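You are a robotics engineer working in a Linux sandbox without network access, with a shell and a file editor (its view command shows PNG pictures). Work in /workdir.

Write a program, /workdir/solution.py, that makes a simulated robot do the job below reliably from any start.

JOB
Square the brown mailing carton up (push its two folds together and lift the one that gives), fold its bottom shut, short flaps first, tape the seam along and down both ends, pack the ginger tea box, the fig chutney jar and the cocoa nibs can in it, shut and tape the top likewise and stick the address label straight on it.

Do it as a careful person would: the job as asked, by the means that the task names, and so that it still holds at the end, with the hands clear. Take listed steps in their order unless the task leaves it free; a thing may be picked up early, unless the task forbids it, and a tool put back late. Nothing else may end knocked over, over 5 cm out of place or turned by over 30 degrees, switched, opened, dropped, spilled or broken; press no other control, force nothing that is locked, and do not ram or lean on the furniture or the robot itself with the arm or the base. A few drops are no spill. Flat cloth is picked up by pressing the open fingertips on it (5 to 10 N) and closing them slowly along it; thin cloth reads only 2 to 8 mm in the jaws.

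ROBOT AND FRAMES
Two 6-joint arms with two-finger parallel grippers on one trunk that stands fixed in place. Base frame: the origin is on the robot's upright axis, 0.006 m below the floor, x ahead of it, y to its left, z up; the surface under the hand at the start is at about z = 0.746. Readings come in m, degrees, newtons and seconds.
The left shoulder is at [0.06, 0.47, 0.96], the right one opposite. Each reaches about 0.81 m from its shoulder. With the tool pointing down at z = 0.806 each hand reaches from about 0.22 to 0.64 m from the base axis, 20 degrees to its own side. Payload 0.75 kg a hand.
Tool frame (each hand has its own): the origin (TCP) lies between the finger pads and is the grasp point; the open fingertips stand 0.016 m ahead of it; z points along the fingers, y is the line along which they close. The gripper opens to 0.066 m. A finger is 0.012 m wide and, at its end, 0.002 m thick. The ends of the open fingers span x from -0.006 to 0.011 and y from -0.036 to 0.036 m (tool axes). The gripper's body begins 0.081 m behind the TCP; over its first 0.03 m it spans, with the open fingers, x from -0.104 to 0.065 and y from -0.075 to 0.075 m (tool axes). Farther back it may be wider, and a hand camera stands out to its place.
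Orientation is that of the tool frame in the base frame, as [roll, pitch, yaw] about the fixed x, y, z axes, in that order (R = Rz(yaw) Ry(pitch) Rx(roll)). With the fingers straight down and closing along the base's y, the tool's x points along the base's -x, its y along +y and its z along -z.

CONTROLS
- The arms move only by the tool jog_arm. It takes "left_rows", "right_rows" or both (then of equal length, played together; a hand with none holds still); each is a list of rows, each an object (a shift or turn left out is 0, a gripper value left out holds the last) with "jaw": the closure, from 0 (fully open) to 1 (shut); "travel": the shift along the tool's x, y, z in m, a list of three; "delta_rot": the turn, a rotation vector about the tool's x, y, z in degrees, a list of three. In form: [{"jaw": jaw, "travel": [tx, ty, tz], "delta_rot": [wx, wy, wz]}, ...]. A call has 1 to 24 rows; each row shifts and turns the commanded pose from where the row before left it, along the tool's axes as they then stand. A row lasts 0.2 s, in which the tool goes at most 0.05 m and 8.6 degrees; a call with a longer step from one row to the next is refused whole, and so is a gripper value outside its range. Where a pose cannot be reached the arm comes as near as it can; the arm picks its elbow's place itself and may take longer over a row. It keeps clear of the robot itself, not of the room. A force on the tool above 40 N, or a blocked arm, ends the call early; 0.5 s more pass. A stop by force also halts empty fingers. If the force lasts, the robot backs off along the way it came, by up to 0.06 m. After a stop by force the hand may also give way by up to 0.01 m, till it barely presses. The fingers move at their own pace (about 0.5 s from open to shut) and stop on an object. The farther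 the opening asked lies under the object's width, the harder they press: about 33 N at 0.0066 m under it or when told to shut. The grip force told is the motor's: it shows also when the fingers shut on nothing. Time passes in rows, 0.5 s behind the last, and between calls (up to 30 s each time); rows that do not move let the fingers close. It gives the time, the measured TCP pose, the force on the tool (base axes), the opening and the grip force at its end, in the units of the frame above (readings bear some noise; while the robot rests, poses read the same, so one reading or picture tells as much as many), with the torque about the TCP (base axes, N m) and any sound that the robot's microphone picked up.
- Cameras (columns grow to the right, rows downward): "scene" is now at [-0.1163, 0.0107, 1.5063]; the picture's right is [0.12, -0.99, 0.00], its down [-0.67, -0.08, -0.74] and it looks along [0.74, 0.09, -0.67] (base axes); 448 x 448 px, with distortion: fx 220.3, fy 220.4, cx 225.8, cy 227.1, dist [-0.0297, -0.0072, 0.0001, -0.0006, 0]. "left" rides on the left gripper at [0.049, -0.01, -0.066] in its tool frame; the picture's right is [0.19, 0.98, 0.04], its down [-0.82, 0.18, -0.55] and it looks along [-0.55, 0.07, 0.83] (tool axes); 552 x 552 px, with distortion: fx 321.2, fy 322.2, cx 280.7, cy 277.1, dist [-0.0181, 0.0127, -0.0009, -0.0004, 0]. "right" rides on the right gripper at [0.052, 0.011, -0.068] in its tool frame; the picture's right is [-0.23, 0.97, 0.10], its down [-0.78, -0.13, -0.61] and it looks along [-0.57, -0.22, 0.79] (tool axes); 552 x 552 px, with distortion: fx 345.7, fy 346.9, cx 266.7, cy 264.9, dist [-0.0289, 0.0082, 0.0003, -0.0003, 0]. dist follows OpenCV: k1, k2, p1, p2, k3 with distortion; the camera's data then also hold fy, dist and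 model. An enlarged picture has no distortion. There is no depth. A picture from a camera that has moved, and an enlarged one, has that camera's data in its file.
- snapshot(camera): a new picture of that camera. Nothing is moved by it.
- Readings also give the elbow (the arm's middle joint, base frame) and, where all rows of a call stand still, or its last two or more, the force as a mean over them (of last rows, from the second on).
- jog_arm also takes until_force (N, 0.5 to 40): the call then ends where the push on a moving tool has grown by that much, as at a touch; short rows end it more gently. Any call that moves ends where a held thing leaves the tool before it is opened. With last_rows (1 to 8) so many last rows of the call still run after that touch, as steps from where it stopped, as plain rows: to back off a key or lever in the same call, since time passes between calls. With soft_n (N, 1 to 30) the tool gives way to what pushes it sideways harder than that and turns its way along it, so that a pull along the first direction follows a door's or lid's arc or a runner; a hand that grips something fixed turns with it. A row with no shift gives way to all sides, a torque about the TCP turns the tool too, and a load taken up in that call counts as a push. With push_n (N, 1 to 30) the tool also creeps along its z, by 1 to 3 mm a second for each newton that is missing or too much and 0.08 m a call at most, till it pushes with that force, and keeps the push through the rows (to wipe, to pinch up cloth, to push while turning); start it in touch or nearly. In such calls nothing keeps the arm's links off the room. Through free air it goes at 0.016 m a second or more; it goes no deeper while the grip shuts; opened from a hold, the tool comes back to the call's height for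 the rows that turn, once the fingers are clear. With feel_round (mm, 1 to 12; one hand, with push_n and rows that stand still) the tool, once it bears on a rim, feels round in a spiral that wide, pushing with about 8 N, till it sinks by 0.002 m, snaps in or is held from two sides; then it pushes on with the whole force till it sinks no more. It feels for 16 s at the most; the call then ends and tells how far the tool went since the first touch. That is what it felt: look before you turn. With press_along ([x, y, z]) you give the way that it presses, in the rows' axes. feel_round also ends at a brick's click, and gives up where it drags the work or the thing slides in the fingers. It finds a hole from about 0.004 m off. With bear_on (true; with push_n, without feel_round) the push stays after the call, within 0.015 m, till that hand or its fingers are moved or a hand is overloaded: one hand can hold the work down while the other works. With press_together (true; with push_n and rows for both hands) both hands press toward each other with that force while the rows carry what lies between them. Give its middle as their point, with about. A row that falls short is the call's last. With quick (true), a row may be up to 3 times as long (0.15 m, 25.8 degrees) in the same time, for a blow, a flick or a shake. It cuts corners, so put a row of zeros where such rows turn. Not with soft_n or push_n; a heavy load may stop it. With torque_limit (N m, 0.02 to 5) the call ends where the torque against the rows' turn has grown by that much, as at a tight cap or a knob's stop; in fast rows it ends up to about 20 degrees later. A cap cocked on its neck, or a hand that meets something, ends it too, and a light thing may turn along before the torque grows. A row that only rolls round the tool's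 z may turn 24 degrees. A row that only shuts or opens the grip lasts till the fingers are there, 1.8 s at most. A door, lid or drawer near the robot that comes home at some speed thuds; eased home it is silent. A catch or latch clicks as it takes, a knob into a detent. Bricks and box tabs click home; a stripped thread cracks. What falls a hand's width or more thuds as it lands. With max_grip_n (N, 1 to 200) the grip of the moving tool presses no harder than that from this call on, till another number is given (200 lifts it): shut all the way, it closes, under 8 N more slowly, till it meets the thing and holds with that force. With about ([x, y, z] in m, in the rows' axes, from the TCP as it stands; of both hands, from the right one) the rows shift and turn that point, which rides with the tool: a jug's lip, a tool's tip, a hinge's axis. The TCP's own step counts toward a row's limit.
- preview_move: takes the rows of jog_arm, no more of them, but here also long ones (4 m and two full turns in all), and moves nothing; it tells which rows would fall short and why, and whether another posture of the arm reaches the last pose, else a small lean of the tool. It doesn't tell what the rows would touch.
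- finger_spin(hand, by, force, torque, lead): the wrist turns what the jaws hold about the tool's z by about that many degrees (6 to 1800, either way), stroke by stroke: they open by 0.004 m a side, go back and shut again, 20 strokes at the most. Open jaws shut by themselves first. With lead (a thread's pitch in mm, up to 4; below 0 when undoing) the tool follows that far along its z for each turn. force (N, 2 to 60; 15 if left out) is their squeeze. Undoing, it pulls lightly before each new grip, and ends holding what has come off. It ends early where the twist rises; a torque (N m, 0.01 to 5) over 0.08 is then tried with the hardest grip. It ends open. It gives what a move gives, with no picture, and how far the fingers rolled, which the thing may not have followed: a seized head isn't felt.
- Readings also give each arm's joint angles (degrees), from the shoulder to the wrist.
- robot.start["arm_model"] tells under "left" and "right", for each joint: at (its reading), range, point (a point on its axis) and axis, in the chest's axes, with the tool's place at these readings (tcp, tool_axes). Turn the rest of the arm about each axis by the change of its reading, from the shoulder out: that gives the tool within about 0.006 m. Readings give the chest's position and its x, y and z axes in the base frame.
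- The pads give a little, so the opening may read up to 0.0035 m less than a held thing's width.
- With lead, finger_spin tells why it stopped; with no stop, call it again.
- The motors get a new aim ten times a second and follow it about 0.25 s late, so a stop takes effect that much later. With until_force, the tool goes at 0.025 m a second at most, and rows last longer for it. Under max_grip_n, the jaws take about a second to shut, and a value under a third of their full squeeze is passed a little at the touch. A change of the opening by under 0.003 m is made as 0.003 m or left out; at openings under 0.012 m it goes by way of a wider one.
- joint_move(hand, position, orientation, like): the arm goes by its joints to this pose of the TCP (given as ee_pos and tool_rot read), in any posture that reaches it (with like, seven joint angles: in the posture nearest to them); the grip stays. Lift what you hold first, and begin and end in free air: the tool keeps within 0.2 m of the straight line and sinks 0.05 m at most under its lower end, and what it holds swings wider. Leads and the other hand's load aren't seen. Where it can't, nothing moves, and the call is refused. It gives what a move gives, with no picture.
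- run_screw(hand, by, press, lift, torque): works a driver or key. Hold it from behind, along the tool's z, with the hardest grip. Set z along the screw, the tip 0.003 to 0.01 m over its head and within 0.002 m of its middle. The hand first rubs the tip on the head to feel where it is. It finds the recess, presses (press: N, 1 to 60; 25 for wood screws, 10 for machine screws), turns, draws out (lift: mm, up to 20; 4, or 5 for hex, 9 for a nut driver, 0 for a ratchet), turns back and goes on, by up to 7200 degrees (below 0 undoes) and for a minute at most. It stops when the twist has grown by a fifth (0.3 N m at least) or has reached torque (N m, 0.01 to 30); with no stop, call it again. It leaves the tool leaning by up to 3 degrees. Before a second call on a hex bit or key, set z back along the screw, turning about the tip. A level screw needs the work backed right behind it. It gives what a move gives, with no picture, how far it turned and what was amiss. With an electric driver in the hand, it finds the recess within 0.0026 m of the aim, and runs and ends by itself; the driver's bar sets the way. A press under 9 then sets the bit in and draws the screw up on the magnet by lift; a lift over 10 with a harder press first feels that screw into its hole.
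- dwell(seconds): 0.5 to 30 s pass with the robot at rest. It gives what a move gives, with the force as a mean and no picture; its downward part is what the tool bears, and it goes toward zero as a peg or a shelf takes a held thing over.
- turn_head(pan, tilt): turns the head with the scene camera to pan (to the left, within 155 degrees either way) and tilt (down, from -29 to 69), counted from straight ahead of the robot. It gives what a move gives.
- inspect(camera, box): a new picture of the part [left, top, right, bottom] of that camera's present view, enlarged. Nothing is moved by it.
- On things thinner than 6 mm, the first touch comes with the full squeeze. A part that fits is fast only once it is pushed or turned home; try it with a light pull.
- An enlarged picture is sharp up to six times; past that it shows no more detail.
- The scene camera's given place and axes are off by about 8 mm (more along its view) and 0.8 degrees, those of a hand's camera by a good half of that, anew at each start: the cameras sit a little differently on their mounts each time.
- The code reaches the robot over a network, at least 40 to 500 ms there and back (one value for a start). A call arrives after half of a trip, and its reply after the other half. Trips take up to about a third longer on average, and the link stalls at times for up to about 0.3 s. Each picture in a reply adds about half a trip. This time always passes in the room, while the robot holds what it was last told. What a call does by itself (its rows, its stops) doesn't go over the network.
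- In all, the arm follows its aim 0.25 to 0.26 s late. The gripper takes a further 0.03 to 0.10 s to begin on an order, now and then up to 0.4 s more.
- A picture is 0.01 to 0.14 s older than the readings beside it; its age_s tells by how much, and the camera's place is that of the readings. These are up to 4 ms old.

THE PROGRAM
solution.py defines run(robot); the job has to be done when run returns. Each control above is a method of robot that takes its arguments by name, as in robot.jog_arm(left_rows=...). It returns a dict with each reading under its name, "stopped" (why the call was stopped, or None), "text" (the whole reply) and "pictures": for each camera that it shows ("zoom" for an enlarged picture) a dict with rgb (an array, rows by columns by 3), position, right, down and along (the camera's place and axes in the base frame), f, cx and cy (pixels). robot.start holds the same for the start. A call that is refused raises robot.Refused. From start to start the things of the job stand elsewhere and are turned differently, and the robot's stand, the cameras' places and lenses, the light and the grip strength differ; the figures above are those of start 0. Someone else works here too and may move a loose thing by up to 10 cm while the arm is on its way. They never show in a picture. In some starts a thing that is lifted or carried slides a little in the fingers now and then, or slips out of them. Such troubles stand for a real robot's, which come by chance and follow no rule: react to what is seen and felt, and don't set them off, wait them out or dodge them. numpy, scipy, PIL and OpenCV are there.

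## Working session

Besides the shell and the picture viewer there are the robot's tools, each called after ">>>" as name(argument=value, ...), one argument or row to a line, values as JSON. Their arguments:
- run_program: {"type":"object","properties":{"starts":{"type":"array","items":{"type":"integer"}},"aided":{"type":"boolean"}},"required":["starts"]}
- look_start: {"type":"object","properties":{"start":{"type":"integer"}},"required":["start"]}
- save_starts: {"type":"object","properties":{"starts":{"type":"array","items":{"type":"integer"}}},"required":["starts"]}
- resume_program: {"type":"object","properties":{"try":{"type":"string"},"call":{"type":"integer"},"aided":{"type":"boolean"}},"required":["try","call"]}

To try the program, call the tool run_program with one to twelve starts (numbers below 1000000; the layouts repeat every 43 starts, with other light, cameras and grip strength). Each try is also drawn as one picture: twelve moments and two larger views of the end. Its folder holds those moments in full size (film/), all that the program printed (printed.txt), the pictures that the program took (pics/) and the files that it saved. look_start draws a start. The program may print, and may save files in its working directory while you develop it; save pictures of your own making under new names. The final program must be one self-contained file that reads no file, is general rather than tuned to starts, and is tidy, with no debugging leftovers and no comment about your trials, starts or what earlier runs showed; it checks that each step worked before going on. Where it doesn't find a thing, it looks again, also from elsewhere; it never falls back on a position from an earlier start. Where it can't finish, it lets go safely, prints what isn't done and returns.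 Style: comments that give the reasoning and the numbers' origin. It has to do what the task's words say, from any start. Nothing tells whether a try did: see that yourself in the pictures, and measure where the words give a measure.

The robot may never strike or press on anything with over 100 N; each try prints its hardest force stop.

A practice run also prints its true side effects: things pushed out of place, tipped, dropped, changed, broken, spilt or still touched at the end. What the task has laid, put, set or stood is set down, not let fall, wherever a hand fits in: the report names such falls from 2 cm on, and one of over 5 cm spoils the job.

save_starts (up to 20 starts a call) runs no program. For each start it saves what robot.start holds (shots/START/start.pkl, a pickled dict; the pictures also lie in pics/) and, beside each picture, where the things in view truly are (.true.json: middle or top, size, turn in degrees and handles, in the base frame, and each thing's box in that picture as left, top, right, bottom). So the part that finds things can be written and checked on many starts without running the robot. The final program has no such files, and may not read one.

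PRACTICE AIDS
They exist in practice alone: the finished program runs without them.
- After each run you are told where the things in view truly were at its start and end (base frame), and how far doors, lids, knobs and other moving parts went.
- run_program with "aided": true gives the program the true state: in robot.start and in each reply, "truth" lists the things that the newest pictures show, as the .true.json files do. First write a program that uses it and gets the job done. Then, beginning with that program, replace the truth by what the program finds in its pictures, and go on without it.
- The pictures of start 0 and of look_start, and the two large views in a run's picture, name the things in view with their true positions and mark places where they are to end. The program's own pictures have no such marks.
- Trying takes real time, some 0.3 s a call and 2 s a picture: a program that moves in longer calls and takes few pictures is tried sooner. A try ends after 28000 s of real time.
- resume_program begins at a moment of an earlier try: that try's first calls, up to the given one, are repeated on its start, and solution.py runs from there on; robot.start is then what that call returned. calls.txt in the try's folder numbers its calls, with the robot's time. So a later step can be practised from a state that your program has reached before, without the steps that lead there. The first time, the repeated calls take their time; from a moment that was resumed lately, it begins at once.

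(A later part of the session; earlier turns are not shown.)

```bash
cd /workdir && cat src/2_arms.py
```

```text
# -------------------------------------------------------------------------------------- arms

# The chain of the arm model: the upper arm is cranked, and the three wrist axes meet in a point.
UPPER_ARM, CRANK, FOREARM, HAND = .3058, 11.24, .3, .1998
JOINT_LOW = vec(-175, -104, 2, -175, -105, -175)
JOINT_HIGH = vec(175, 70, 160, 175, 126, 175)
# How the soft joints lag behind their motors' aim: stiffness (N m / rad), the angle that
# friction holds back, and per m of lever of the arm's own weight, the droop and further friction.
STIFFNESS = vec(150, 265, 227, 78, 37, 10)
FRICTION = vec(.19, .25, .46, .24, .26, .2)
DROOP, DRAG = vec(0, 2, 1.25, 5, 3, 0), vec(0, 1.4, 0, 0, 0, 0)

# The fingers end in an edge along the tool's x: its middle, and its corners on the hand's slim
# and bulky sides.
TIP, HEEL, TOE = vec(.003, 0, .016), vec(.009, 0, .016), vec(-.003, 0, .016)
WIDE, AMPLE = .066, .02
NOTHING = np.zeros((0, 4))
# The hand as balls (x, y, z, radius): the rail, the camera, the housing on the bulky side with
# its bracket, the motor. Then one finger, with y counted outwards from its pad.
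HAND_BALLS = np.array([(.002, y, -.086, .027) for y in (-.055, -.028, 0, .028, .055)] + [
    (.052, 0, -.08, .022), (-.09, 0, -.118, .035), (-.045, 0, -.12, .025),
    (0, 0, -.125, .036), (0, 0, -.165, .04), (0, 0, -.2, .045)])
FINGER_BALLS = np.array([(.003, .002, .011, .005), (.003, .005, -.004, .01),
                         (.003, .009, -.025, .016), (.002, .01, -.052, .026)])
# The robot's own plate, and the foot of each arm on it.
BODY = [block(Pose(), (-.2, -.61, .75), (.182, .61, .835))] + [
    block(Pose((.06, y, .8)), (-half, -half, 0), (half, half, height))
    for y in (.47, -.47) for half, height in ((.075, .12), (.055, .19))]


class Arm:
    """One arm: its kinematics, its bulk and what its motors were last told."""

    def __init__(self, side):
        self.side = side
        sign = 1 if side == 'left' else -1
        self.mirror = vec(-sign, 1, 1, -sign, 1, -sign)
        self.told = Pose((.06, .47 * sign, .96))
        self.shoulder = self.told       # how the arm truly stands, from the calibration
        self.offset = np.zeros(6)       # true angles less the readings, likewise
        self.seat = Pose()              # how its camera sits, likewise
        self.read = np.zeros(6)         # the last readings
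        self.motors = np.zeros(6)       # the angles that the motors aim at
        self.q = np.zeros(6)            # the true angles that this is meant to give
        self.slide = np.zeros(6)        # which way each joint last moved, -1 to 1
        self.push = ZERO
        self.width = WIDE               # the jaws' opening as read
        self.hold()

    def hold(self, balls=NOTHING, weight=0, middle=ZERO, point=TIP):
        """Notes what the hand carries (tool frame) and the point with which it then pushes."""
        self.load, self.weight, self.middle, self.point = balls, weight, middle, point

    def links(self, q):
        """Elbow, wrist, the tool's axes and the six joint axes, for one posture or many."""
        waist = self.shoulder.R @ turn('z', q[..., 0])
        elbow = self.shoulder.p + waist @ turn('y', q[..., 1] + CRANK) @ Z * UPPER_ARM
        fore = waist @ turn('y', q[..., 1] + q[..., 2]) @ turn('z', q[..., 3])
        R = fore @ turn('y', q[..., 4]) @ turn('z', q[..., 5])
        axes = np.stack([waist @ Z, waist @ Y, waist @ Y, fore @ Z, fore @ Y, R @ Z], -2)
        return elbow, elbow + fore @ Z * FOREARM, R, axes

    def pose_at(self, q):
        _, wrist, R, _ = self.links(q)
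        return Pose(wrist + R @ Z * HAND, R)

    @property
    def aim(self):
        """Where the hand is meant to be."""
        return self.pose_at(self.q).shifted(ZERO, self.push)

    @property
    def pose(self):
        """Where the hand is."""
        return self.pose_at(self.read + self.offset)

    def as_told(self, q):
        """The pose that the robot itself takes these angles to give."""
        return self.told @ self.shoulder.inverse() @ self.pose_at(q)

    def camera(self, told, read):
        """Where the hand's camera truly was, from its told place at these readings."""
        return self.pose_at(read + self.offset) @ self.as_told(read).inverse() @ told @ self.seat

    def travel_left(self, q):
        motors = q - self.offset
        return np.minimum(motors - JOINT_LOW, JOINT_HIGH - motors).min(-1)

    def solve(self, poses, bend):
        """The postures along a way, elbow up and with the wrist bent to the side `bend` (1 or -1).
        With them, how far the way keeps from a stretched arm, a joint's end and a straight wrist
        (where two joints whirl), on the scale of a clearance: 2 mm for a degree."""
        R = self.shoulder.R.T @ np.array([pose.R for pose in poses])
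        x, y, z = (self.shoulder.inverse() @ np.array([pose.p for pose in poses]) - R[..., 2] * HAND).T
        span = np.sqrt(x * x + y * y + z * z)
        slope, waist = atan2(np.hypot(x, y), z), atan2(y, x)
        upper, lower = (np.degrees(np.arccos(np.clip((a * a + span * span - b * b) / (2 * a * span), -1, 1)))
                        for a, b in ((UPPER_ARM, FOREARM), (FOREARM, UPPER_ARM)))
        W = turn('y', -slope - lower) @ turn('z', -waist) @ R
        q = np.column_stack([waist, slope - upper - CRANK, upper + lower + CRANK,
                             atan2(bend * W[:, 1, 2], bend * W[:, 0, 2]),
                             bend * atan2(np.hypot(W[:, 0, 2], W[:, 1, 2]), W[:, 2, 2]),
                             atan2(bend * W[:, 2, 1], -bend * W[:, 2, 0])])
        leap = np.abs(np.diff(q, axis=0)).max(initial=0)
        angle = min(self.travel_left(q).min() - 2, np.abs(q[:, 4]).min() - 4, 130 - leap)
        return q, min(.002 * angle, .595 - span.max())

    def balls(self, q, width=None, load=None):
        """Middles and radii of the balls round the load, fingers, hand, forearm and upper arm."""
        elbow, wrist, R, _ = self.links(np.atleast_2d(q))
        finger = FINGER_BALLS + vec(0, (self.width if width is None else width) / 2, 0, 0)
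        hand = np.vstack([self.load if load is None else load,
                          finger, finger * vec(1, -1, 1, 1), HAND_BALLS])
        along = np.linspace(.2, 1, 5)[:, None]
        middles = [wrist[:, None] + (hand[:, :3] + Z * HAND) @ R.transpose(0, 2, 1),
                   wrist[:, None] + (elbow - wrist)[:, None] * along,
                   elbow[:, None] + (self.shoulder.p - elbow)[:, None] * along[:3]]
        return np.concatenate(middles, 1), np.r_[hand[:, 3], np.full(8, .045)]

    def clearance(self, q, blocks, other=None, **bulk):
        """For each posture, the gap to the blocks, to the other arm and to its own links."""
        middles, radii = self.balls(q, **bulk)
        # The last eleven balls are the wrist and the links: four adjoin the hand, and one the foot.
        gap = (distance_to(blocks, middles) - radii)[:, :-1].min(1)
        pairs = [(middles[:, :-11], radii[:-11], middles[:, -7:], radii[-7:] - .01)]
        if other:
            pairs.append((middles, radii, *other.balls(other.q)))
        for a, ra, b, rb in pairs:
            apart = np.sqrt(((a[:, :, None] - b[:, None]) ** 2).sum(-1)) - ra[:, None] - rb
            gap = np.minimum(gap, apart.min((1, 2)))
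        return gap

    def choose(self, ways, blocks, other=None, enough=AMPLE, **bulk):
        """Of several ways (lists of poses) the first with enough to spare in reach and room, or else
        the one with the most: its margin, the way and its postures."""
        best = None
        for way in ways:
            options = [self.solve(way, bend) for bend in (1, -1)]
            for path, margin in sorted(options, key=lambda option: np.abs(option[0][0] - self.q).max()):
                if best is None or margin > best.margin:
                    margin = min(margin, self.clearance(path, blocks, other, **bulk).min(), AMPLE)
                    if best is None or margin > best.margin:
                        best = SimpleNamespace(margin=margin, way=way, path=path)
            if best.margin >= enough:
                break
        return best

    def lag(self, q, push):
        """By how much the joints rest short of their motors' aim."""
        elbow, wrist, R, axes = self.links(q)
        origins = np.array([self.shoulder.p, self.shoulder.p, elbow, wrist, wrist, wrist])
        torque = sum((np.cross(axes, wrist + R @ (Z * HAND + point) - origins) @ force)
                     for point, force in ((self.point, push), (self.middle, Z * self.weight)))
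        lever = (np.outer([1.6, 1.6, 0, 0, 0, 0], elbow - self.shoulder.p)
                 + np.outer([1.2, 1.2, 1.2, 0, 0, 0], wrist - elbow) + R @ Z * .05)
        lever = np.cross(axes, lever) @ Z
        return np.degrees(torque / STIFFNESS) + DROOP * lever + (FRICTION + DRAG * abs(lever)) * self.slide

    def lead(self, q, push):
        """Notes the next posture and gives the motors' aim that makes up for the joints' lag."""
        # Friction takes its full value within a tenth of a degree.
        self.slide = np.clip(self.slide + 10 * (q - self.q), -1, 1)
        self.q, self.push = q, push
        return q - self.offset + self.lag(q, push)

    def row(self, motors):
        """The jog_arm row that takes the commanded pose on to these angles."""
        step = self.pose_at(self.motors).inverse() @ self.pose_at(motors)
        self.motors = motors
        return {'travel': step.p.tolist(), 'delta_rot': twist_of(step.R).tolist()}

    def rows_between(self, a, b):
        """How many rows a step takes, a little under jog_arm's 0.05 m and 8.6 degrees each."""
        step = self.pose_at(a).inverse() @ self.pose_at(b)
        return max(norm(step.p) / .045, norm(twist_of(step.R)) / 7.8, np.abs(b - a).max() / 9)

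    def restart(self):
        """After a stop, the robot commands the pose that it has measured."""
        self.motors, self.q = self.read, self.read + self.offset
        self.slide, self.push = np.zeros(6), ZERO


class Rig:
    """Moves the two arms."""

    def __init__(self, robot):
        self.robot = robot
        self.arms = self.left, self.right = Arm('left'), Arm('right')
        self.sounds = ''
        self.dice = np.random.default_rng(0)
        self.note(robot.start)
        for arm in self.arms:
            arm.restart()

    def other(self, arm):
        return self.right if arm is self.left else self.left

    def note(self, reply):
        for arm in self.arms:
            if arm.side + '_joint angles' in reply:
                arm.read = np.delete(reply[arm.side + '_joint angles'], 2) * arm.mirror
                arm.width = reply[arm.side + '_grip_width']
        self.sounds += ''.join(line for line in reply['text'].splitlines() if 'heard' in line)
        return reply

    def call(self, control, **arguments):
        try:
            return self.note(getattr(self.robot, control)(**arguments))
        except self.robot.Refused as refusal:
            raise Trouble(f'{control} was refused: {refusal}') from None

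    def anchor(self, arm):
        """Rows are relative; a joint_move on the spot makes the commanded pose a known one."""
        arm.restart()
        arm.motors = arm.lead(arm.q, ZERO)
        pose = arm.as_told(arm.motors)
        self.call('joint_move', hand=arm.side, position=pose.p.tolist(),
                  orientation=Rotation.from_matrix(pose.R).as_euler('xyz', degrees=True).tolist(),
                  like=np.insert(arm.motors * arm.mirror, 2, 0).tolist())

    def play(self, paths, width=None, **options):
        """Plays {arm: [(posture, push), ...]} together, an entry a row where the limits allow."""
        rows = {arm: [] for arm in paths}
        for entries in zip(*paths.values()):
            legs = [(arm, arm.motors, arm.lead(*entry)) for arm, entry in zip(paths, entries)]
            parts = 1 + int(max(arm.rows_between(a, b) for arm, a, b in legs))
            for arm, a, b in legs:
                rows[arm] += [arm.row(a + (b - a) * (k + 1) / parts) for k in range(parts)]
        if width is not None:
            for arm in paths:
                rows[arm][0]['jaw'] = float(np.clip(1 - width / WIDE, 0, 1))
        for first in range(0, max(map(len, rows.values())), 24):
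            reply = self.call('jog_arm', **options,
                              **{arm.side + '_rows': rows[arm][first:first + 24] for arm in paths})
            if reply['stopped']:
                for arm in paths:
                    arm.restart()
                raise Trouble(f'a move was stopped: {reply["stopped"]}')
            if 'out of reach' in reply['text']:
                break
        if 'out of reach' in reply['text'] or any(np.abs(arm.read - arm.motors).max() > 25 for arm in paths):
            for arm in paths:
                self.anchor(arm)
            raise Astray('an arm could not follow its way')

    def trace(self, ways, step=.02, width=None):
        """Takes {arm: [pose, ...]} along straight lines, in step; `step` is the way per row."""
        lines = {arm: [arm.aim] for arm in ways}
        for poses in zip(*ways.values()):
            legs = [(lines[arm][-1], pose) for arm, pose in zip(ways, poses)]
            # A turn counts like the way of a point 0.15 m out; a push grows by 3 N a row at most.
            count = 1 + int(max(max(norm(b.p - a.p) / step, norm(b.push - a.push) / 3,
                                    norm(twist_of(a.R.T @ b.R)) / min(6, 380 * step))
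                                for a, b in legs))
            for arm, (a, b) in zip(ways, legs):
                lines[arm] += a.toward(b, np.arange(1, count + 1) / count)
        paths = {}
        for arm, line in lines.items():
            path, margin = arm.solve(line, np.sign(arm.q[4]))
            if margin < -.006:
                raise Trouble(f'the {arm.side} arm cannot reach along its way')
            paths[arm] = [(q, pose.push) for q, pose in zip(path, line)][1:]
        self.play(paths, width)

    def go(self, arm, *poses, **how):
        self.trace({arm: poses}, **how)

    def both(self, pairs, **how):
        self.trace(dict(zip(self.arms, zip(*pairs))), **how)

    def jaws(self, arm, width, force=200):
        self.play({arm: [(arm.q, arm.push)]}, width, max_grip_n=force)

    def route(self, arm, goal, blocks):
        """A clear path by the joints: straight, or else by way of one raised posture near each end."""
        def line(a, b):
            return np.linspace(a, b, 2 + int(np.abs((b - a) * vec(2, 2, 2, 1, 1, 1)).max() / 5))

        def gaps(path):
            return arm.clearance(path, blocks, self.other(arm))

        # Keep 2.5 cm off everything; near an end that is closer, no closer than that end.
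        ends = np.array([arm.q, goal])
        end_gaps = gaps(ends) - .003

        def clear(a, b):
            path = line(a, b)
            from_ends = np.abs(path[:, None] - ends).max(-1)
            return (gaps(path) > np.minimum(.025, (end_gaps + .0007 * from_ends).min(1))).all()

        if clear(*ends):
            return list(ends)
        exits = [[end] for end in ends]
        for spread in (6, 12, 20, 30, 45):
            for end, found in zip(ends, exits):
                for _ in range(10):
                    via = end + spread * (self.dice.normal(size=6) * vec(1, .5, .7, 1, 1, 1)
                                          - vec(0, 1, 0, 0, 0, 0))
                    if arm.travel_left(via) > 5 and via[2] > 25 and via[1] > -50 and clear(end, via):
                        found.append(via)
            ways = sorted(([arm.q, a, b, goal] for a, b in itertools.product(*exits)),
                          key=lambda way: norm(np.diff(way, axis=0), axis=1).sum())
            for way in ways[:20] + ways[20::1 + len(ways) // 40]:
                if clear(way[1], way[2]):
                    return way
        raise Trouble(f'the {arm.side} arm finds no clear way')

    def travel(self, arm, goal, blocks, width=None, tries=3):
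        """Takes the arm to a posture through free air, easing in and out; slower with a load."""
        corners = self.route(arm, goal, blocks)
        fine = np.vstack([np.linspace(a, b, 8) for a, b in zip(corners, corners[1:])])
        length = np.cumsum([0] + [arm.rows_between(a, b) for a, b in zip(fine, fine[1:])])
        time = np.linspace(0, 1, 3 + int(length[-1] * (2.2 if len(arm.load) else 1.4)))[1:]
        done = (time - np.sin(2 * np.pi * time) / 20) * length[-1]
        path = np.column_stack([ramp(done, length, joint) for joint in fine.T])
        try:
            self.play({arm: [(q, ZERO) for q in path]}, width)
        except Astray:
            # Where the wrist passes through straight, the robot may lose track; go on from there.
            if tries == 1:
                raise
            self.travel(arm, goal, blocks, width, tries - 1)
```

```bash
cd /workdir && cat dev/dev.py dev/go.py tools/x.sh tools/mk.sh tools/ed.py tools/lg.py; ls runs | tail -30 2>/dev/null || ls
```

```text
# ======================================================================== development only
import pickle, time, io, base64, sys, types
np.set_printoptions(precision=4, suppress=True, linewidth=170)
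_G = globals()
class _P(pickle.Pickler):
    def persistent_id(s, o):
        if isinstance(o, Spy): return ('robot',)
        if isinstance(o, (type, types.FunctionType)) and _G.get(o.__name__) is o and o.__module__ == Pose.__module__: return ('g', o.__name__)
def dumps(o):
    f = io.BytesIO(); _P(f, 4).dump(o); return f.getvalue()
def loads(b, robot=None):
    class U(pickle.Unpickler):
        def persistent_load(s, i): return robot if i[0] == 'robot' else _G[i[1]]
    return U(io.BytesIO(b)).load()
class Spy:
    """counts calls, keeps the truth"""
    def __init__(s, robot, n=0):
        s._r, s.n, s.start, s.Refused, s.T, s.t, s.last = robot, n, robot.start, robot.Refused, {}, 0, robot.start
        s.see(robot.start)
    def see(s, r):
        s.t = r.get('t', s.t)
        if 'left_ee_pos' in r: s.last = r
        for t in r.get('truth') or []: s.T[t['name'].replace('brown mailing ', '').replace('carton ', '')] = dict(t, n=s.n)
        for l in r['text'].split('\n'):
            if 'reach' in l or l and not l.startswith(('left', 'right', 'chest', 'head', 't:', 'taken', 'stops so')) and 'times; it has' not in l: print('   TXT', s.n, l[:160])
        return r
    def __getattr__(s, k):
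        if k.startswith('__'): raise AttributeError(k)
        def f(**kw):
            s.n += 1
            return s.see(getattr(s._r, k)(**kw))
        return f
LOG = []
_play = Rig.play
def _logged_play(s, paths, *a, **k):
    try: return _play(s, paths, *a, **k)
    finally:
        for arm in paths: LOG.append((s.robot.n, arm.side, arm.motors, arm.read, arm.slide, arm.push, arm.q - arm.offset, arm.weight, s.robot.last.get(arm.side + '_force')))
Rig.play = _logged_play
def drawn(o, view):
    im = view.rgb.copy(); m = view.hidden > 0; im[m] = im[m] * .75 + np.uint8([0, 0, 50]); px = view.project(o.corners(o.best, view.camera.p)[1])[0]
    for _, closed, a, b in o.lines:
        p = px[a:b + 1]; d = np.diff(p, axis=0)
        if not closed or (p[:-1, 1] * d[:, 0] - p[:-1, 0] * d[:, 1]).sum() > 0: cv2.polylines(im, [np.int32(np.clip(p, -2000, 2000) * 16)], False, (0, 255, 0), 1, cv2.LINE_AA, 4)
    return im
def truth_of(T, name):
    """true (place, yaw, sizes) of a thing as the models count them"""
    if name == 'carton':
        y = T['inside']['yaw']; return T['back wall']['centre'] - heading(y) * .1503, y, None
    if name == 'tape gun': t = T['red tape gun']; return t['centre'], t['yaw'], None
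    if name == 'label feeder': t = T['address label']; return t['centre'] + .026 * heading(t['yaw'] + 90), t['yaw'], None
    if name == 'leaflet': t = T['leaflet']; return t['centre'] - heading(t['yaw'] + 90) * .092, t['yaw'] + 90, None
    t = T[name]; return t['centre'], t['yaw'], t['size']
SHOTS = []
def shot(job, name, centre, half=.16, models=()):
    """a scene zoom with models [(pose, lines)] drawn on it"""
    v = job.scene.zoom(centre + half * .7 * lattice(*[(-1, 1)] * 3)); im = v.rgb.copy()
    for pose, lines in models:
        for _, l in lines: cv2.polylines(im, [np.int32(np.clip(v.project(pose @ np.array(l, float)), -2000, 2000) * 16)], False, (0, 255, 0), 1, cv2.LINE_AA, 4)
    cv2.imwrite('s%03d_%s.jpg' % (job.rig.robot.n, name), im[..., ::-1])
    SHOTS.append((job.rig.robot.n, name, v, job.left.pose, job.right.pose, dict(job.rig.robot.T))); open('shots.pkl', 'wb').write(dumps(SHOTS)); return v
def hshot(job, arm, name, target, directions, dist=.22, half=.09):
    """a hand camera's enlarged picture of a point, from one of the (yaw, tilt) directions"""
    ways = [[Pose(target - dist * (tool(y, t + 33) @ Z) - tool(y, t) @ vec(.05, 0, -.067), tool(y, t))] for y, t in directions] + [[Pose(target - dist * (tool(y, t + 33) @ Z) - tool(y, t + 66, 180) @ vec(.05, 0, -.067), tool(y, t + 66, 180))] for y, t in directions]
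    if directions: job.enter(arm, ways)
    v = job.scene.hand_view(arm); c = v.project(target) * 520 / len(v.rgb) + 16; h = min(250, max(46, half * v.scale(target))); c = np.clip(c, h, 552 - h)
    im = job.rig.call('inspect', camera=arm.side, box=np.int32([*c - h, *c + h]).tolist())['pictures']['zoom']['rgb']; cv2.imwrite('s%03d_%s.jpg' % (job.rig.robot.n, name), im[..., ::-1])
def ck(job, k, name='x'): open('ck%02d%s_%d.pkl' % (k, name, job.rig.robot.n), 'wb').write(dumps((job, job.rig.robot.n, job.rig.robot.T, k)))
def mm(v): return np.round(1000 * np.asarray(v)).astype(int)
def gun_truth(job):
    T = job.rig.robot.T; F = job.scene.carton.pose; G = job.right.pose @ job.grasp.inverse(); t = T['red tape gun']
    c = G.inverse() @ vec(*t['centre']); h = G.inverse() @ vec(*t['handles'][0]) - vec(-.094, -.018, 0); r = c + (c - h) * 1.5 * vec(0, 1, 1)
    d = F.R.T @ G.R @ (vec(.094, 0, 0) + c - h)
    return 'h%s slope %.0f side %.0f roller %s wall %s' % (mm(h), atan2(-d[2], d[0]), atan2(d[1], .094), mm(F.inverse() @ (G @ (ROLLER + r))), mm(F.inverse() @ vec(*T['left wall']['centre']))[:2])
def watch(job, rows=8):
    """splits the moves and tells how the carton truly lies after each part"""
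    call = Rig.call; F = job.scene.carton.pose; R = job.rig.robot
    def c(s, control, **k):
        if control != 'jog_arm': return call(s, control, **k)
        keys = [n for n in k if n.endswith('_rows')]
        for i in range(0, len(k[keys[0]]), rows):
            r = call(s, control, **{**k, **{n: k[n][i:i + rows] for n in keys}})
            if r['stopped']: break
            cv2.imwrite('w%03d.jpg' % (R.n + 1), job.scene.zoom(F @ lattice((-.16, .16), (-.1, .1), (.03, .25))).rgb[..., ::-1]); T = R.T
            mid = (vec(*T['carton']['centre']) + T['back wall']['centre']) / 2 if T['back wall']['n'] == R.n else vec(*T['carton']['centre']) + heading(T['carton']['yaw'] + 90) * .0765
            print(R.n, *['%s%s' % (a.side[0], mm(F.inverse() @ (a.pose @ a.point))) for a in job.rig.arms if a.side + '_rows' in keys], 'box', mm(F.inverse() @ mid)[:2], round(T['carton']['yaw'] - F.yaw), T['carton']['tilt'],
                  ' '.join('%s=%.0f' % (''.join(w[0] for w in n.split()), t['now']) for n, t in sorted(T.items()) if 'now' in t and t['n'] == R.n and abs(t['now']) > 3 and n not in ('back wall', 'right wall')), ''.join(l[6:] for l in r['text'].splitlines() if 'heard' in l))
        return r
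    Rig.call = c

FITS = []; OUT = []; _print = print; _run = run
def print(*a, **k):
    f = io.StringIO(); _print(*a, **k, file=f); open('log.txt', 'a').write(f.getvalue())
    if VERBOSE or str(a[0]).startswith(('Try', 'Stop', 'The', 'Trace', 'TROUBLE')): _print(*a, **k)
def fp(p): return '(%.3f %.3f %.0f)' % (*p.p[:2], p.yaw)
def carton_truth(robot):
    T = robot.T; c = T['carton']; o = 'true tilt %s yaw %s ' % (c['tilt'], c['yaw'])
    if 'back wall' in T: o += 'mid %s ' % np.round((vec(*c['centre']) + T['back wall']['centre']) / 2, 3)
    return o + ' '.join('%s=%.0f' % (''.join(w[0] for w in k.split()), t['now']) for k, t in sorted(T.items()) if 'now' in t and t['n'] >= robot.n - 1)
def instrument(robot):
    look, fit, enter = Scene.look, Outline.fit, Job.enter
    def f(s, views):
        r = fit(s, views)
        if s.half[0] < .2 and not _G.get('DRY'):
            for i, v in enumerate(views):
                cv2.imwrite('fit%03d_%s.jpg' % (robot.n, s.model.__name__), drawn(s, v)[..., ::-1]); v.__dict__.pop('edges', 0); v.__dict__.pop('tints', 0)
            if r.quality < .76: FITS.append((robot.n, s.model, s.frame, {k: (m - h, m + h) for k, m, h in zip(s.names, s.middle, s.half)}, views, dict(robot.T)))
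        return r
    def l(s, thing, frame, *a, **k):
        r = look(s, thing, frame, *a, **k)
        o = '  %d look %s%s q%.2f %s moved %s %s' % (robot.n, thing.model.__name__, '(hand)' * bool(k.get('arm')), r.quality, fp(r.pose), mm(r.pose.p - frame.p)[:2], ' '.join('%s=%.3g' % (n, getattr(r, n)) for n in thing.sizes if np.ptp(thing.sizes[n])))
        try:
            if thing.name == 'carton': o += '\n        ' + carton_truth(robot)
            elif thing.name == 'label': t = robot.T['address label']; o += ' true %s %s %s' % (t['centre'], t['yaw'], t['foot_top_z'])
            else: p, y, z = truth_of(robot.T, thing.name); o += ' err %s %.0f %s' % (mm(r.pose.p - p)[:2], wrapped(r.pose.yaw - y, 180) * bool(thing.turned), z or '')
        except KeyError: pass
        print(o); return r
    def e(s, arm, ways, width=None, touched=(), enough=AMPLE):
        c = arm.choose(ways, BODY + s.scene.blocks(*touched), enough=enough, width=width)
        if c.margin < .012 or VERBOSE: print('  %d enter %s %.3f #%d %s %s' % (robot.n, arm.side, c.margin, ways.index(c.way), np.round(c.path[0]), [f.name for f in traceback.extract_stack()][-3:-1]))
        return enter(s, arm, ways, width, touched, enough)
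    Scene.look, Outline.fit, Job.enter = l, f, e
    gauge, roll_tape, spot = Job.gauge_gun, Job.roll_tape, best_spot
    def g(s):
        gauge(s); d = SAGGED @ s.grasp.inverse(); print('  %d gauge: roller moved %s lean %.0f | true %s' % (robot.n, mm(d @ ROLLER - ROLLER), atan2(s.grasp.R[0, 2], -s.grasp.R[2, 2]), gun_truth(s)))
    def rt(s, run, deeper, inward, *a, **k):
        try: d = None; d = roll_tape(s, run, deeper, inward, *a, **k); return d
        finally:
            o = ''
            if inward[0] or d is None: s.scene.zoom(s.right.pose.p + .17 * lattice(*[(-1, 1)] * 3) - .1 * Z); o = gun_truth(s)
            print('  %d rolled %s deeper %s' % (robot.n, mm(s.scene.carton.pose.inverse() @ (s.right.pose @ s.right.point)), None if d is None else mm(d @ inward)), o)
    def b(scene, *a):
        t = time.process_time(); r = spot(scene, *a); print('  spot %s %.3f %s %.0fs' % (fp(r.pose), r.margin, [g.name[:3] for g in scene.goods + [scene.gun] if in_way(g, r.balls)], time.process_time() - t)); return r
    Job.gauge_gun, Job.roll_tape, _G['best_spot'] = g, rt, b
    grip = Job.grip
    def gr(s, arm, thing, *a):
        print('  %d grip %s off %s' % (robot.n, arm.side, mm(arm.pose.p - arm.aim.p)), end=' ')
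        try: grip(s, arm, thing, *a)
        finally: print('width %.1f' % (1000 * arm.width))
    Job.grip = gr
    if _G.get('DRY'): dry_patch(robot)
def dry_patch(robot):
    Scene.spot = lambda s, thing, arm=None: True
    Outline.fit = lambda s, v: SimpleNamespace(pose=s.frame, quality=float(s.frame.p[1] < -.08), **{k: v for k, v in s.values(0 * s.half).items() if k not in ('x', 'y', 'yaw')})
    Job.grip = lambda s, arm, thing, w, f: s.rig.jaws(arm, w, f)
    see, count = Job.see_flaps, itertools.count()
    def sf(s): r = see(s); r.near = r.far = 50 * bool(next(count) % 3); return r
    Job.see_flaps = sf
    jaws = Rig.jaws; Rig.jaws = lambda s, arm, w, *a: jaws(s, arm, max(w, arm.width) if len(arm.load) else w, *a); _G['TRIES'] = 1
def run(robot):
    global traceback; import traceback, zlib
    robot = Spy(robot); first = 0
    if 'STATE' in _G: job, robot.n, robot.T, first = loads(zlib.decompress(base64.b64decode(STATE)), robot)
    else: job = Job(robot)
    if _G.get('DRY'):
        if not first:
            job.scene = loads(open('/tmp/scene%s.pkl' % robot._r.st, 'rb').read(), robot); job.rig = job.scene.rig; job.left, job.right = job.rig.arms; first = 1; job.scene.widen_table()
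        for a in job.rig.arms: robot._r.q[a.side] = a.motors; robot._r.cmd[a.side] = a.as_told(a.motors); robot._r.w[a.side] = a.width
    instrument(robot)
    if 'before' in _G: before(job, robot)
    def traced(step):
        try: step()
        except Trouble as e: print('TROUBLE n=%d %s: %s' % (robot.n, ' '.join(f.name for f in traceback.extract_tb(e.__traceback__)[1:] if len(f.name) > 2), e)); raise
    try:
        for k, (name, step) in list(enumerate(job.stages()))[first:LAST + 1]:
            print('== %d %s n=%d t=%.0f' % (k, name, robot.n, robot.t)); job.persist(lambda: traced(step), TRIES)
            open('ck%02d_%d.pkl' % (k + 1, robot.n), 'wb').write(dumps((job, robot.n, robot.T, k + 1)))
        if 'extra' in _G: extra(job, robot)
        print('The end')
    except Trouble as e: print('Stopped in', k, name)
    except Exception: print(traceback.format_exc())
    open('fits.pkl', 'wb').write(dumps(FITS)); pickle.dump(LOG, open('log.pkl', 'wb'))
LAST = 99; TRIES = 3; VERBOSE = 'STATE' in _G
#!/bin/bash
# x.sh checkpoint [LAST] < extra code: dev build with extra code, and a dry run
cd /workdir; (cat dev/go.py; echo "LAST = ${2:-99}"; cat) > /tmp/x.py; tools/mk.sh /tmp/x.py $1; OMP_NUM_THREADS=1 tools/dry.py 16 | tail -${3:-3}
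#!/bin/bash
# mk.sh [dev script] [checkpoint]: builds solution.py; without arguments the final program
cd /workdir; python3 - "$@" <<'P'
import sys,glob,base64,zlib
s='\n\n'.join(open(f).read().strip('\n')+'\n' for f in sorted(glob.glob('src/*.py')))
if len(sys.argv)>1:
    s+=open('dev/dev.py').read()
    if len(sys.argv)>2: s+="\nSTATE=%r\n"%base64.b64encode(zlib.compress(open(sys.argv[2],'rb').read())).decode()
    s+=open(sys.argv[1]).read()
open('solution.py','w').write(s)
P
python3 -m py_compile solution.py
tools/names.py
"""sub(old, new): replace once in whichever src/dev file holds it"""
import glob
def sub(old,new):
    hits=[f for f in glob.glob('/workdir/src/*.py')+['/workdir/dev/go.py','/workdir/dev/dev.py'] if old in open(f).read()]
    assert len(hits)==1 and open(hits[0]).read().count(old)==1,(hits,old)
    s=open(hits[0]).read(); open(hits[0],'w').write(s.replace(old,new))
def cut(start,end,new):
    """replace from `start` up to (not including) `end`"""
    hits=[f for f in glob.glob('/workdir/src/*.py')+['/workdir/dev/go.py'] if start in open(f).read()]
    assert len(hits)==1 and open(hits[0]).read().count(start)==1,(hits,start)
    s=open(hits[0]).read(); a=s.index(start); b=s.index(end,a+len(start)) if end else len(s); open(hits[0],'w').write(s[:a]+new+s[b:])
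#!/usr/bin/env python3
# lg.py run checkpoint first last: the hands' logged places in the carton's frame
import sys; sys.path.insert(0,'/workdir/tools'); from lab import *
import glob
R=sorted(glob.glob('/workdir/runs/%s*'%sys.argv[1]))[-1]; ck=sys.argv[2] if '/' in sys.argv[2] else glob.glob(R+'/ck%02d_*'%int(sys.argv[2]))[0]
job,n,T,k=loads(open(ck,'rb').read()); F=job.scene.carton.pose; Fi=F.inverse(); print(R,F.p,F.yaw)
for n,side,motors,read,slide,push,q,w,force in pickle.load(open(R+'/log.pkl','rb')):
    if int(sys.argv[3])<=n<=int(sys.argv[4]):
        a=getattr(job,side); P=lambda q:Fi@a.pose_at(q+a.offset)
        print(n,side[0],'aim',np.round(1000*(P(q)@a.point),1),'off',np.round(1000*(P(read)@a.point-P(q)@a.point),1),'motors',np.round(1000*(P(motors)@a.point-P(q)@a.point)),'rot',np.round(twist_of(P(read).R@P(q).R.T),1),'push',np.round(Fi.R@push,1),'felt',np.round(-Fi.R@force,1))
070_start16
071_start16
072_start16
073_start16
074_start16
075_start16
076_start16
077_start0
077_start1
077_start2
077_start3
077_start4
077_start5
077_start6
077_start7
078_start1
079_start1
080_start5
081_start5
082_start5
083_start0
083_start1
083_start2
083_start3
083_start4
083_start5
084_start4
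085_start4
086_start4
087_start4
```

```bash
cd /workdir && for r in 084 085 086 087; do echo "=== $r"; cat runs/${r}_start4/log.txt | cut -c1-170 | head -60; done; cat /tmp/x.py | tail -40
```

```text
=== 084
  165 look standing_carton q0.84 (0.410 -0.187 -77) moved [1 0] skew=91.8 near=47.6 far=46.6
        true tilt 90 yaw -77.0 mid [ 0.408 -0.188  0.87 ] bbf=48 btf=1 bw=90 fbf=52 ftf=2 lbf=87 ltf=1 lw=90 rbf=87 rtf=0
  165 enter right 0.011 #1 [-21.  -3. 131.   2.  38.  -7.] ['take_gun', 'hover']
  167 look tape_gun(hand) q0.86 (0.395 -0.569 -14) moved [-2  0]  err [-4 -1] 1 
  168 grip right off [-2  1  0] width 22.0
  175 gauge: roller moved [ 3  0 -2] lean 37 | true h[ 3  0 -2] slope 112 side -3 roller [203 -91 181] wall [-113   -2]
182 near [161   2 210] h[ 2  0 -2] slope 75 side -1 roller [158  -1 208] wall [-113   -2] 
186 r0 [147   2 122] h[ 2  0 -2] slope 80 side -1 roller [145  -1 120] wall [-113   -2] 
190 r1 [117   5 124] h[ 3 -3 -1] slope 79 side 0 roller [123   4 123] wall [-113   -2] 
192 r2 [114   5 135] h[ 3 -3 -1] slope 78 side 1 roller [124   6 136] wall [-113   -2] 
The end
=== 085
184 a [148   2 122] h[ 2  0 -2] slope 80 side -1 roller [145  -1 120] wall [-113   -2]  [-0. -0.  0.]
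186 b0.4 [131   4 123] h[ 2  0 -2] slope 82 side -0 roller [126   1 120] wall [-113   -2]  [ 5. -8. -7.]
188 b0.7 [125   4 122] h[ 2  0 -2] slope 81 side -0 roller [125   3 120] wall [-113   -2]  [  6. -10.  -7.]
190 b1.0 [117   6 124] h[ 3 -2 -1] slope 79 side 0 roller [123   4 123] wall [-113   -2]  [ 9. -8. -5.]
192 z6 [114   5 126] h[ 3 -3 -1] slope 79 side 0 roller [122   4 126] wall [-113   -2]  [  3.   2. -12.]
194 z12 [113   5 133] h[ 3 -3  0] slope 78 side 1 roller [124   5 133] wall [-113   -2]  [  3.   3. -11.]
196 z18 [114   4 138] h[ 3 -3 -1] slope 78 side 1 roller [124   5 137] wall [-113   -2]  [  3.   3. -12.]
198 z24 [114   4 144] h[ 3 -4  0] slope 78 side 1 roller [123   4 144] wall [-113   -2]  [  2.   2. -12.]
200 z30 [114   5 150] h[ 3 -3  0] slope 78 side 1 roller [124   6 150] wall [-113   -2]  [  3.   2. -12.]
202 z36 [113   4 157] h[ 4 -3  0] slope 78 side 1 roller [124   7 157] wall [-113   -2]  [  3.   3. -11.]
204 z42 [114   3 162] h[ 3 -4  0] slope 78 side 1 roller [124   6 162] wall [-113   -2]  [  0.   2. -10.]
206 z48 [113   4 168] h[ 4 -4  0] slope 78 side 2 roller [124   8 168] wall [-113   -2]  [  2.   3. -11.]
208 z54 [113   4 174] h[ 4 -3  0] slope 78 side 1 roller [122   6 173] wall [-113   -2]  [  3.   3. -11.]
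The end
=== 086
grip 21.8
191 84 0 [] [115   4 156] h[ 3 -3  0] slope 82 side 1 roller [122   6 155] wall [-113   -2] w 22.0 
201 80 -5 [] [114   3 153] h[ 5 -3  3] slope 78 side 3 roller [123  16 151] wall [-113   -2] w 22.0 
211 88 0 [] [115   6 156] h[ 6 -3  3] slope 86 side 5 roller [124  20 152] wall [-113   -2] w 22.0 
88 5 the right arm cannot reach along its way
221 88 -5 [] [113   4 157] h[ 6 -4  4] slope 85 side 6 roller [125  21 154] wall [-113   -2] w 22.0 
231 88 -10 [] [111   4 154] h[ 6 -4  5] slope 85 side 6 roller [125  23 151] wall [-113   -2] w 22.3 
92 10 the right arm cannot reach along its way
241 80 0 [] [112   3 153] h[ 6 -4  5] slope 78 side 7 roller [124  23 151] wall [-113   -2] w 22.0 
251 76 -5 [] [111   2 153] h[ 6 -4  4] slope 74 side 4 roller [123  20 151] wall [-113   -2] w 22.0 
The end
=== 087
d-25 [148   2 122] h[ 2  0 -2] slope 80 side -1 roller [145  -1 120] wall [-113   -2] w21.7 lag6 -1.2 tq 0.12 
d-10 [132   3 122] h[ 3  0 -2] slope 80 side -0 roller [131   1 120] wall [-113   -2] w21.7 lag6 -1.1 tq 0.37 
d0 [126   4 122] h[ 2 -1 -2] slope 80 side -1 roller [124  -1 120] wall [-113   -2] w21.7 lag6 -0.4 tq 0.04 
d6 [125   2 122] h[ 3  0 -1] slope 79 side -1 roller [123  -1 119] wall [-113   -2] w21.7 lag6 1.1 tq -0.11 
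d12 [122   2 121] h[ 2 -2 -2] slope 77 side -1 roller [125   0 120] wall [-113   -2] w21.7 lag6 1.3 tq -0.26 
d18 [118   2 121] h[ 3 -2 -2] slope 76 side -1 roller [123   0 121] wall [-113   -2] w22.0 lag6 1.3 tq -0.27 
d24 [114   3 122] h[ 3 -3 -2] slope 74 side -1 roller [125   0 123] wall [-112   -1] w22.3 lag6 1.3 tq -0.33 
d30 [110   2 122] h[ 4 -4 -2] slope 72 side -1 roller [126   0 124] wall [-112   -1] w22.9 lag6 1.5 tq -0.36 
d36 [103   3 122] h[ 6 -5  1] slope 72 side 2 roller [120   8 123] wall [-117   -3] w22.9 lag6 1.0 tq -0.40 
d42 [103   3 122] h[ 4 -6  0] slope 71 side 2 roller [120  11 124] wall [-118   -2] w22.9 lag6 1.5 tq -0.65 
z-50 [ 96   1 127] h[ 5 -6  1] slope 72 side 2 roller [112   9 128] wall [-123   -4] w22.9 lag6 1.2 tq -0.50 
z-42 [ 96   0 134] h[ 4 -5  1] slope 72 side 2 roller [112   8 136] wall [-123   -4] w22.9 lag6 1.5 tq -0.44 
z-34 [ 96   0 143] h[ 5 -5  1] slope 72 side 2 roller [112   7 144] wall [-123   -4] w22.9 lag6 1.4 tq -0.41 
   TXT 209 heard: rip
z-20 [ 96   1 157] h[ 5 -6  1] slope 71 side 2 roller [113   7 159] wall [-123   -4] w22.9 lag6 1.3 tq -0.44 heard: rip
    global traceback; import traceback, zlib
    robot = Spy(robot); first = 0
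    if 'STATE' in _G: job, robot.n, robot.T, first = loads(zlib.decompress(base64.b64decode(STATE)), robot)
    else: job = Job(robot)
    if _G.get('DRY'):
        if not first:
            job.scene = loads(open('/tmp/scene%s.pkl' % robot._r.st, 'rb').read(), robot); job.rig = job.scene.rig; job.left, job.right = job.rig.arms; first = 1; job.scene.widen_table()
        for a in job.rig.arms: robot._r.q[a.side] = a.motors; robot._r.cmd[a.side] = a.as_told(a.motors); robot._r.w[a.side] = a.width
    instrument(robot)
    if 'before' in _G: before(job, robot)
    def traced(step):
        try: step()
        except Trouble as e: print('TROUBLE n=%d %s: %s' % (robot.n, ' '.join(f.name for f in traceback.extract_tb(e.__traceback__)[1:] if len(f.name) > 2), e)); raise
    try:
        for k, (name, step) in list(enumerate(job.stages()))[first:LAST + 1]:
            print('== %d %s n=%d t=%.0f' % (k, name, robot.n, robot.t)); job.persist(lambda: traced(step), TRIES)
            open('ck%02d_%d.pkl' % (k + 1, robot.n), 'wb').write(dumps((job, robot.n, robot.T, k + 1)))
        if 'extra' in _G: extra(job, robot)
        print('The end')
    except Trouble as e: print('Stopped in', k, name)
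    except Exception: print(traceback.format_exc())
    open('fits.pkl', 'wb').write(dumps(FITS)); pickle.dump(LOG, open('log.pkl', 'wb'))
LAST = 99; TRIES = 3; VERBOSE = 'STATE' in _G
LAST = 3
VERBOSE=False
def extra(job, robot):
    rig, scene, left, right = job.rig, job.scene, job.left, job.right
    frame, rim, grasp = scene.carton.pose, scene.carton.seen.rim, job.grasp
    wall = OUTSIDE + ROLLER_RADIUS - .003
    def hand(x, z, slope=80): return frame @ touching((x, 0, rim + 2 * CARD + z), turn('y', slope) @ turn('x', 90) @ grasp.R, grasp.inverse() @ ROLLER)
    def note(name):
        L = robot.last; scene.zoom(right.pose.p + .17 * lattice(*[(-1, 1)] * 3) - .1 * Z)
        print(name, mm(frame.inverse() @ (right.pose @ right.point)), gun_truth(job), 'w%.1f' % (1000 * right.width), 'lag6 %.1f' % (right.motors - right.read)[5], 'tq %.2f' % (frame.R.T @ L.get('right_wrist_torque', ZERO))[1], rig.sounds); rig.sounds = ''
    for d in (-25, -10, 0, 6, 12, 18, 24, 30, 36, 42):
        rig.go(right, hand(wall - d / 1000, -.058), step=.005); note('d%d' % d)
    for z in (-50, -42, -34, -20):
        rig.go(right, hand(wall - .042, z / 1000), step=.005); note('z%d' % z)
    rig.go(right, hand(wall + .1, .03), hand(.09, .03), step=.015); note('off')
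    for k, z in enumerate((16, 13, 10, 7, 4, 1)):
        rig.go(right, hand(.09 - .012 * k, z / 1000), step=.005); note('top%d' % z)
```

```bash
cd /workdir && grep -n "rolled\|gauge\|TROUBLE\|==\|heard" runs/083_start2/log.txt | cut -c1-170; ls runs/083_start2 | grep ck
```

```text
1:== 0 find the things n=0 t=0
16:== 1 square the carton up n=65 t=145
39:== 2 stand it up n=122 t=343
42:== 3 fold the bottom shut n=131 t=373
47:== 4 tape the bottom n=153 t=442
53:  164 gauge: roller moved [ 12   0 -12] lean 39 | true centre [ 3 -3 -8] handle [  4  -2 -11] roller [170 -21 173] wall [-117    0]
55:   TXT 170 heard: rip
56:  171 rolled [120   7 136] deeper 0 centre [ 1 -4 -7] handle [ 1 -5 -9] roller [117  12 135] wall [-117   -1]
57:   TXT 172 heard: rip, rip
58:   TXT 173 heard: rip
59:  173 rolled [ 67   5 192] deeper 0 
60:   TXT 174 heard: rip, rip
61:  174 rolled [ 34   7 192] deeper 0 
63:   TXT 178 heard: rip, rip
64:  178 rolled [ -2   6 192] deeper 0 
65:   TXT 179 heard: rip, rip
66:  179 rolled [-36   7 191] deeper 0 
67:   TXT 180 heard: rip, rip
68:  180 rolled [-71   6 190] deeper 0 
69:   TXT 181 heard: rip
70:  181 rolled [-106    7  191] deeper 0 
71:   TXT 183 heard: rip, snap
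72:  184 rolled [-129    1  149] deeper 0 centre [-2 -4 -1] handle [-1 -4 -4] roller [-133   -2  148] wall [-117   -1]
73:  190 rolled [-118   10  154] deeper None centre [-3 -7  2] handle [-3 -1 -5] roller [-133   -1  145] wall [-117   -1]
74:TROUBLE n=190 tape lay_strip roll_tape: the tape does not stick
81:  215 gauge: roller moved [12  0 -7] lean 38 | true centre [ 4 -4 -8] handle [  3  -3 -11] roller [171 -33 175] wall [-117   -3]
83:   TXT 220 heard: rip
84:  222 rolled [119   5 138] deeper 0 centre [-1 -3 -7] handle [ 0 -5 -8] roller [118  11 139] wall [-117   -3]
85:   TXT 223 heard: rip, rip
86:   TXT 224 heard: rip
87:  224 rolled [ 65   2 192] deeper 0 
88:   TXT 225 heard: rip
89:  225 rolled [ 29   3 191] deeper 0 
91:   TXT 229 heard: rip
92:  229 rolled [ -4   2 191] deeper 0 
93:   TXT 230 heard: rip, rip
94:  230 rolled [-40   1 190] deeper 0 
95:   TXT 231 heard: rip, rip
96:  231 rolled [-76   0 190] deeper 0 
97:   TXT 232 heard: rip, rip
98:  232 rolled [-109    2  190] deeper 0 
99:   TXT 234 heard: rip
100:  235 rolled [-128   -1  150] deeper 0 centre [-3 -4 -1] handle [-2 -3 -4] roller [-134   -3  148] wall [-117   -3]
101:   TXT 236 heard: snap
102:  237 rolled [-123    6  151] deeper 0 centre [-3 -5  2] handle [-2 -2 -6] roller [-132   -6  147] wall [-117   -3]
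107:== 5 lay the carton down n=248 t=720
122:== 6 set it upright n=264 t=750
125:== 7 pack the ginger tea box n=272 t=772
133:== 8 pack the cocoa nibs can n=298 t=847
138:== 9 pack the fig chutney jar n=313 t=887
143:== 10 fold the top shut n=325 t=918
148:== 11 tape the top n=347 t=988
153:  358 gauge: roller moved [10  0 -4] lean 37 | true centre [ 3 -2 -7] handle [ 3 -3 -8] roller [177 -17 175] wall [-117   -1]
154:   TXT 363 heard: rip
155:   TXT 364 heard: snap, rip
156:  365 rolled [115   4  59] deeper 0 centre [-1 -2 -6] handle [ 0 -5 -6] roller [117  10  60] wall [-117   -1]
157:   TXT 366 heard: rip, rip
158:   TXT 367 heard: rip
159:  367 rolled [ 64   7 118] deeper 0 
160:   TXT 368 heard: rip
161:  368 rolled [ 30   9 118] deeper 0 
162:   TXT 369 heard: rip
164:   TXT 372 heard: rip
165:  372 rolled [ -5   8 117] deeper 0 
166:   TXT 373 heard: rip, rip
167:  373 rolled [-41   6 116] deeper 0 
168:   TXT 374 heard: rip, rip
169:  374 rolled [-75   6 116] deeper 0 
170:   TXT 375 heard: rip, rip
171:  375 rolled [-111    7  116] deeper 0 
172:   TXT 377 heard: snap
173:  378 rolled [-119    2   76] deeper 0 centre [ 1 -7  0] handle [ 0 -1 -1] roller [-130    3   62] wall [-117   -1]
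174:   TXT 379 heard: rip
175:  380 rolled [-116    2   52] deeper 0 centre [ 0 -7  0] handle [-1  2 -2] roller [-129    1   37] wall [-117   -1]
176:   TXT 381 heard: rip, snap
177:  382 rolled [-123    7   61] deeper 0 centre [  2 -11  -1] handle [ 1  0 -2] roller [-147    8   47] wall [-117   -1]
181:== 12 stick the label on n=393 t=1126
ck01_65.pkl
ck02_122.pkl
ck03_131.pkl
ck04_153.pkl
ck05_248.pkl
ck06_264.pkl
ck07_272.pkl
ck08_298.pkl
ck09_313.pkl
ck10_325.pkl
ck11_347.pkl
ck12_393.pkl
ck13_415.pkl
```

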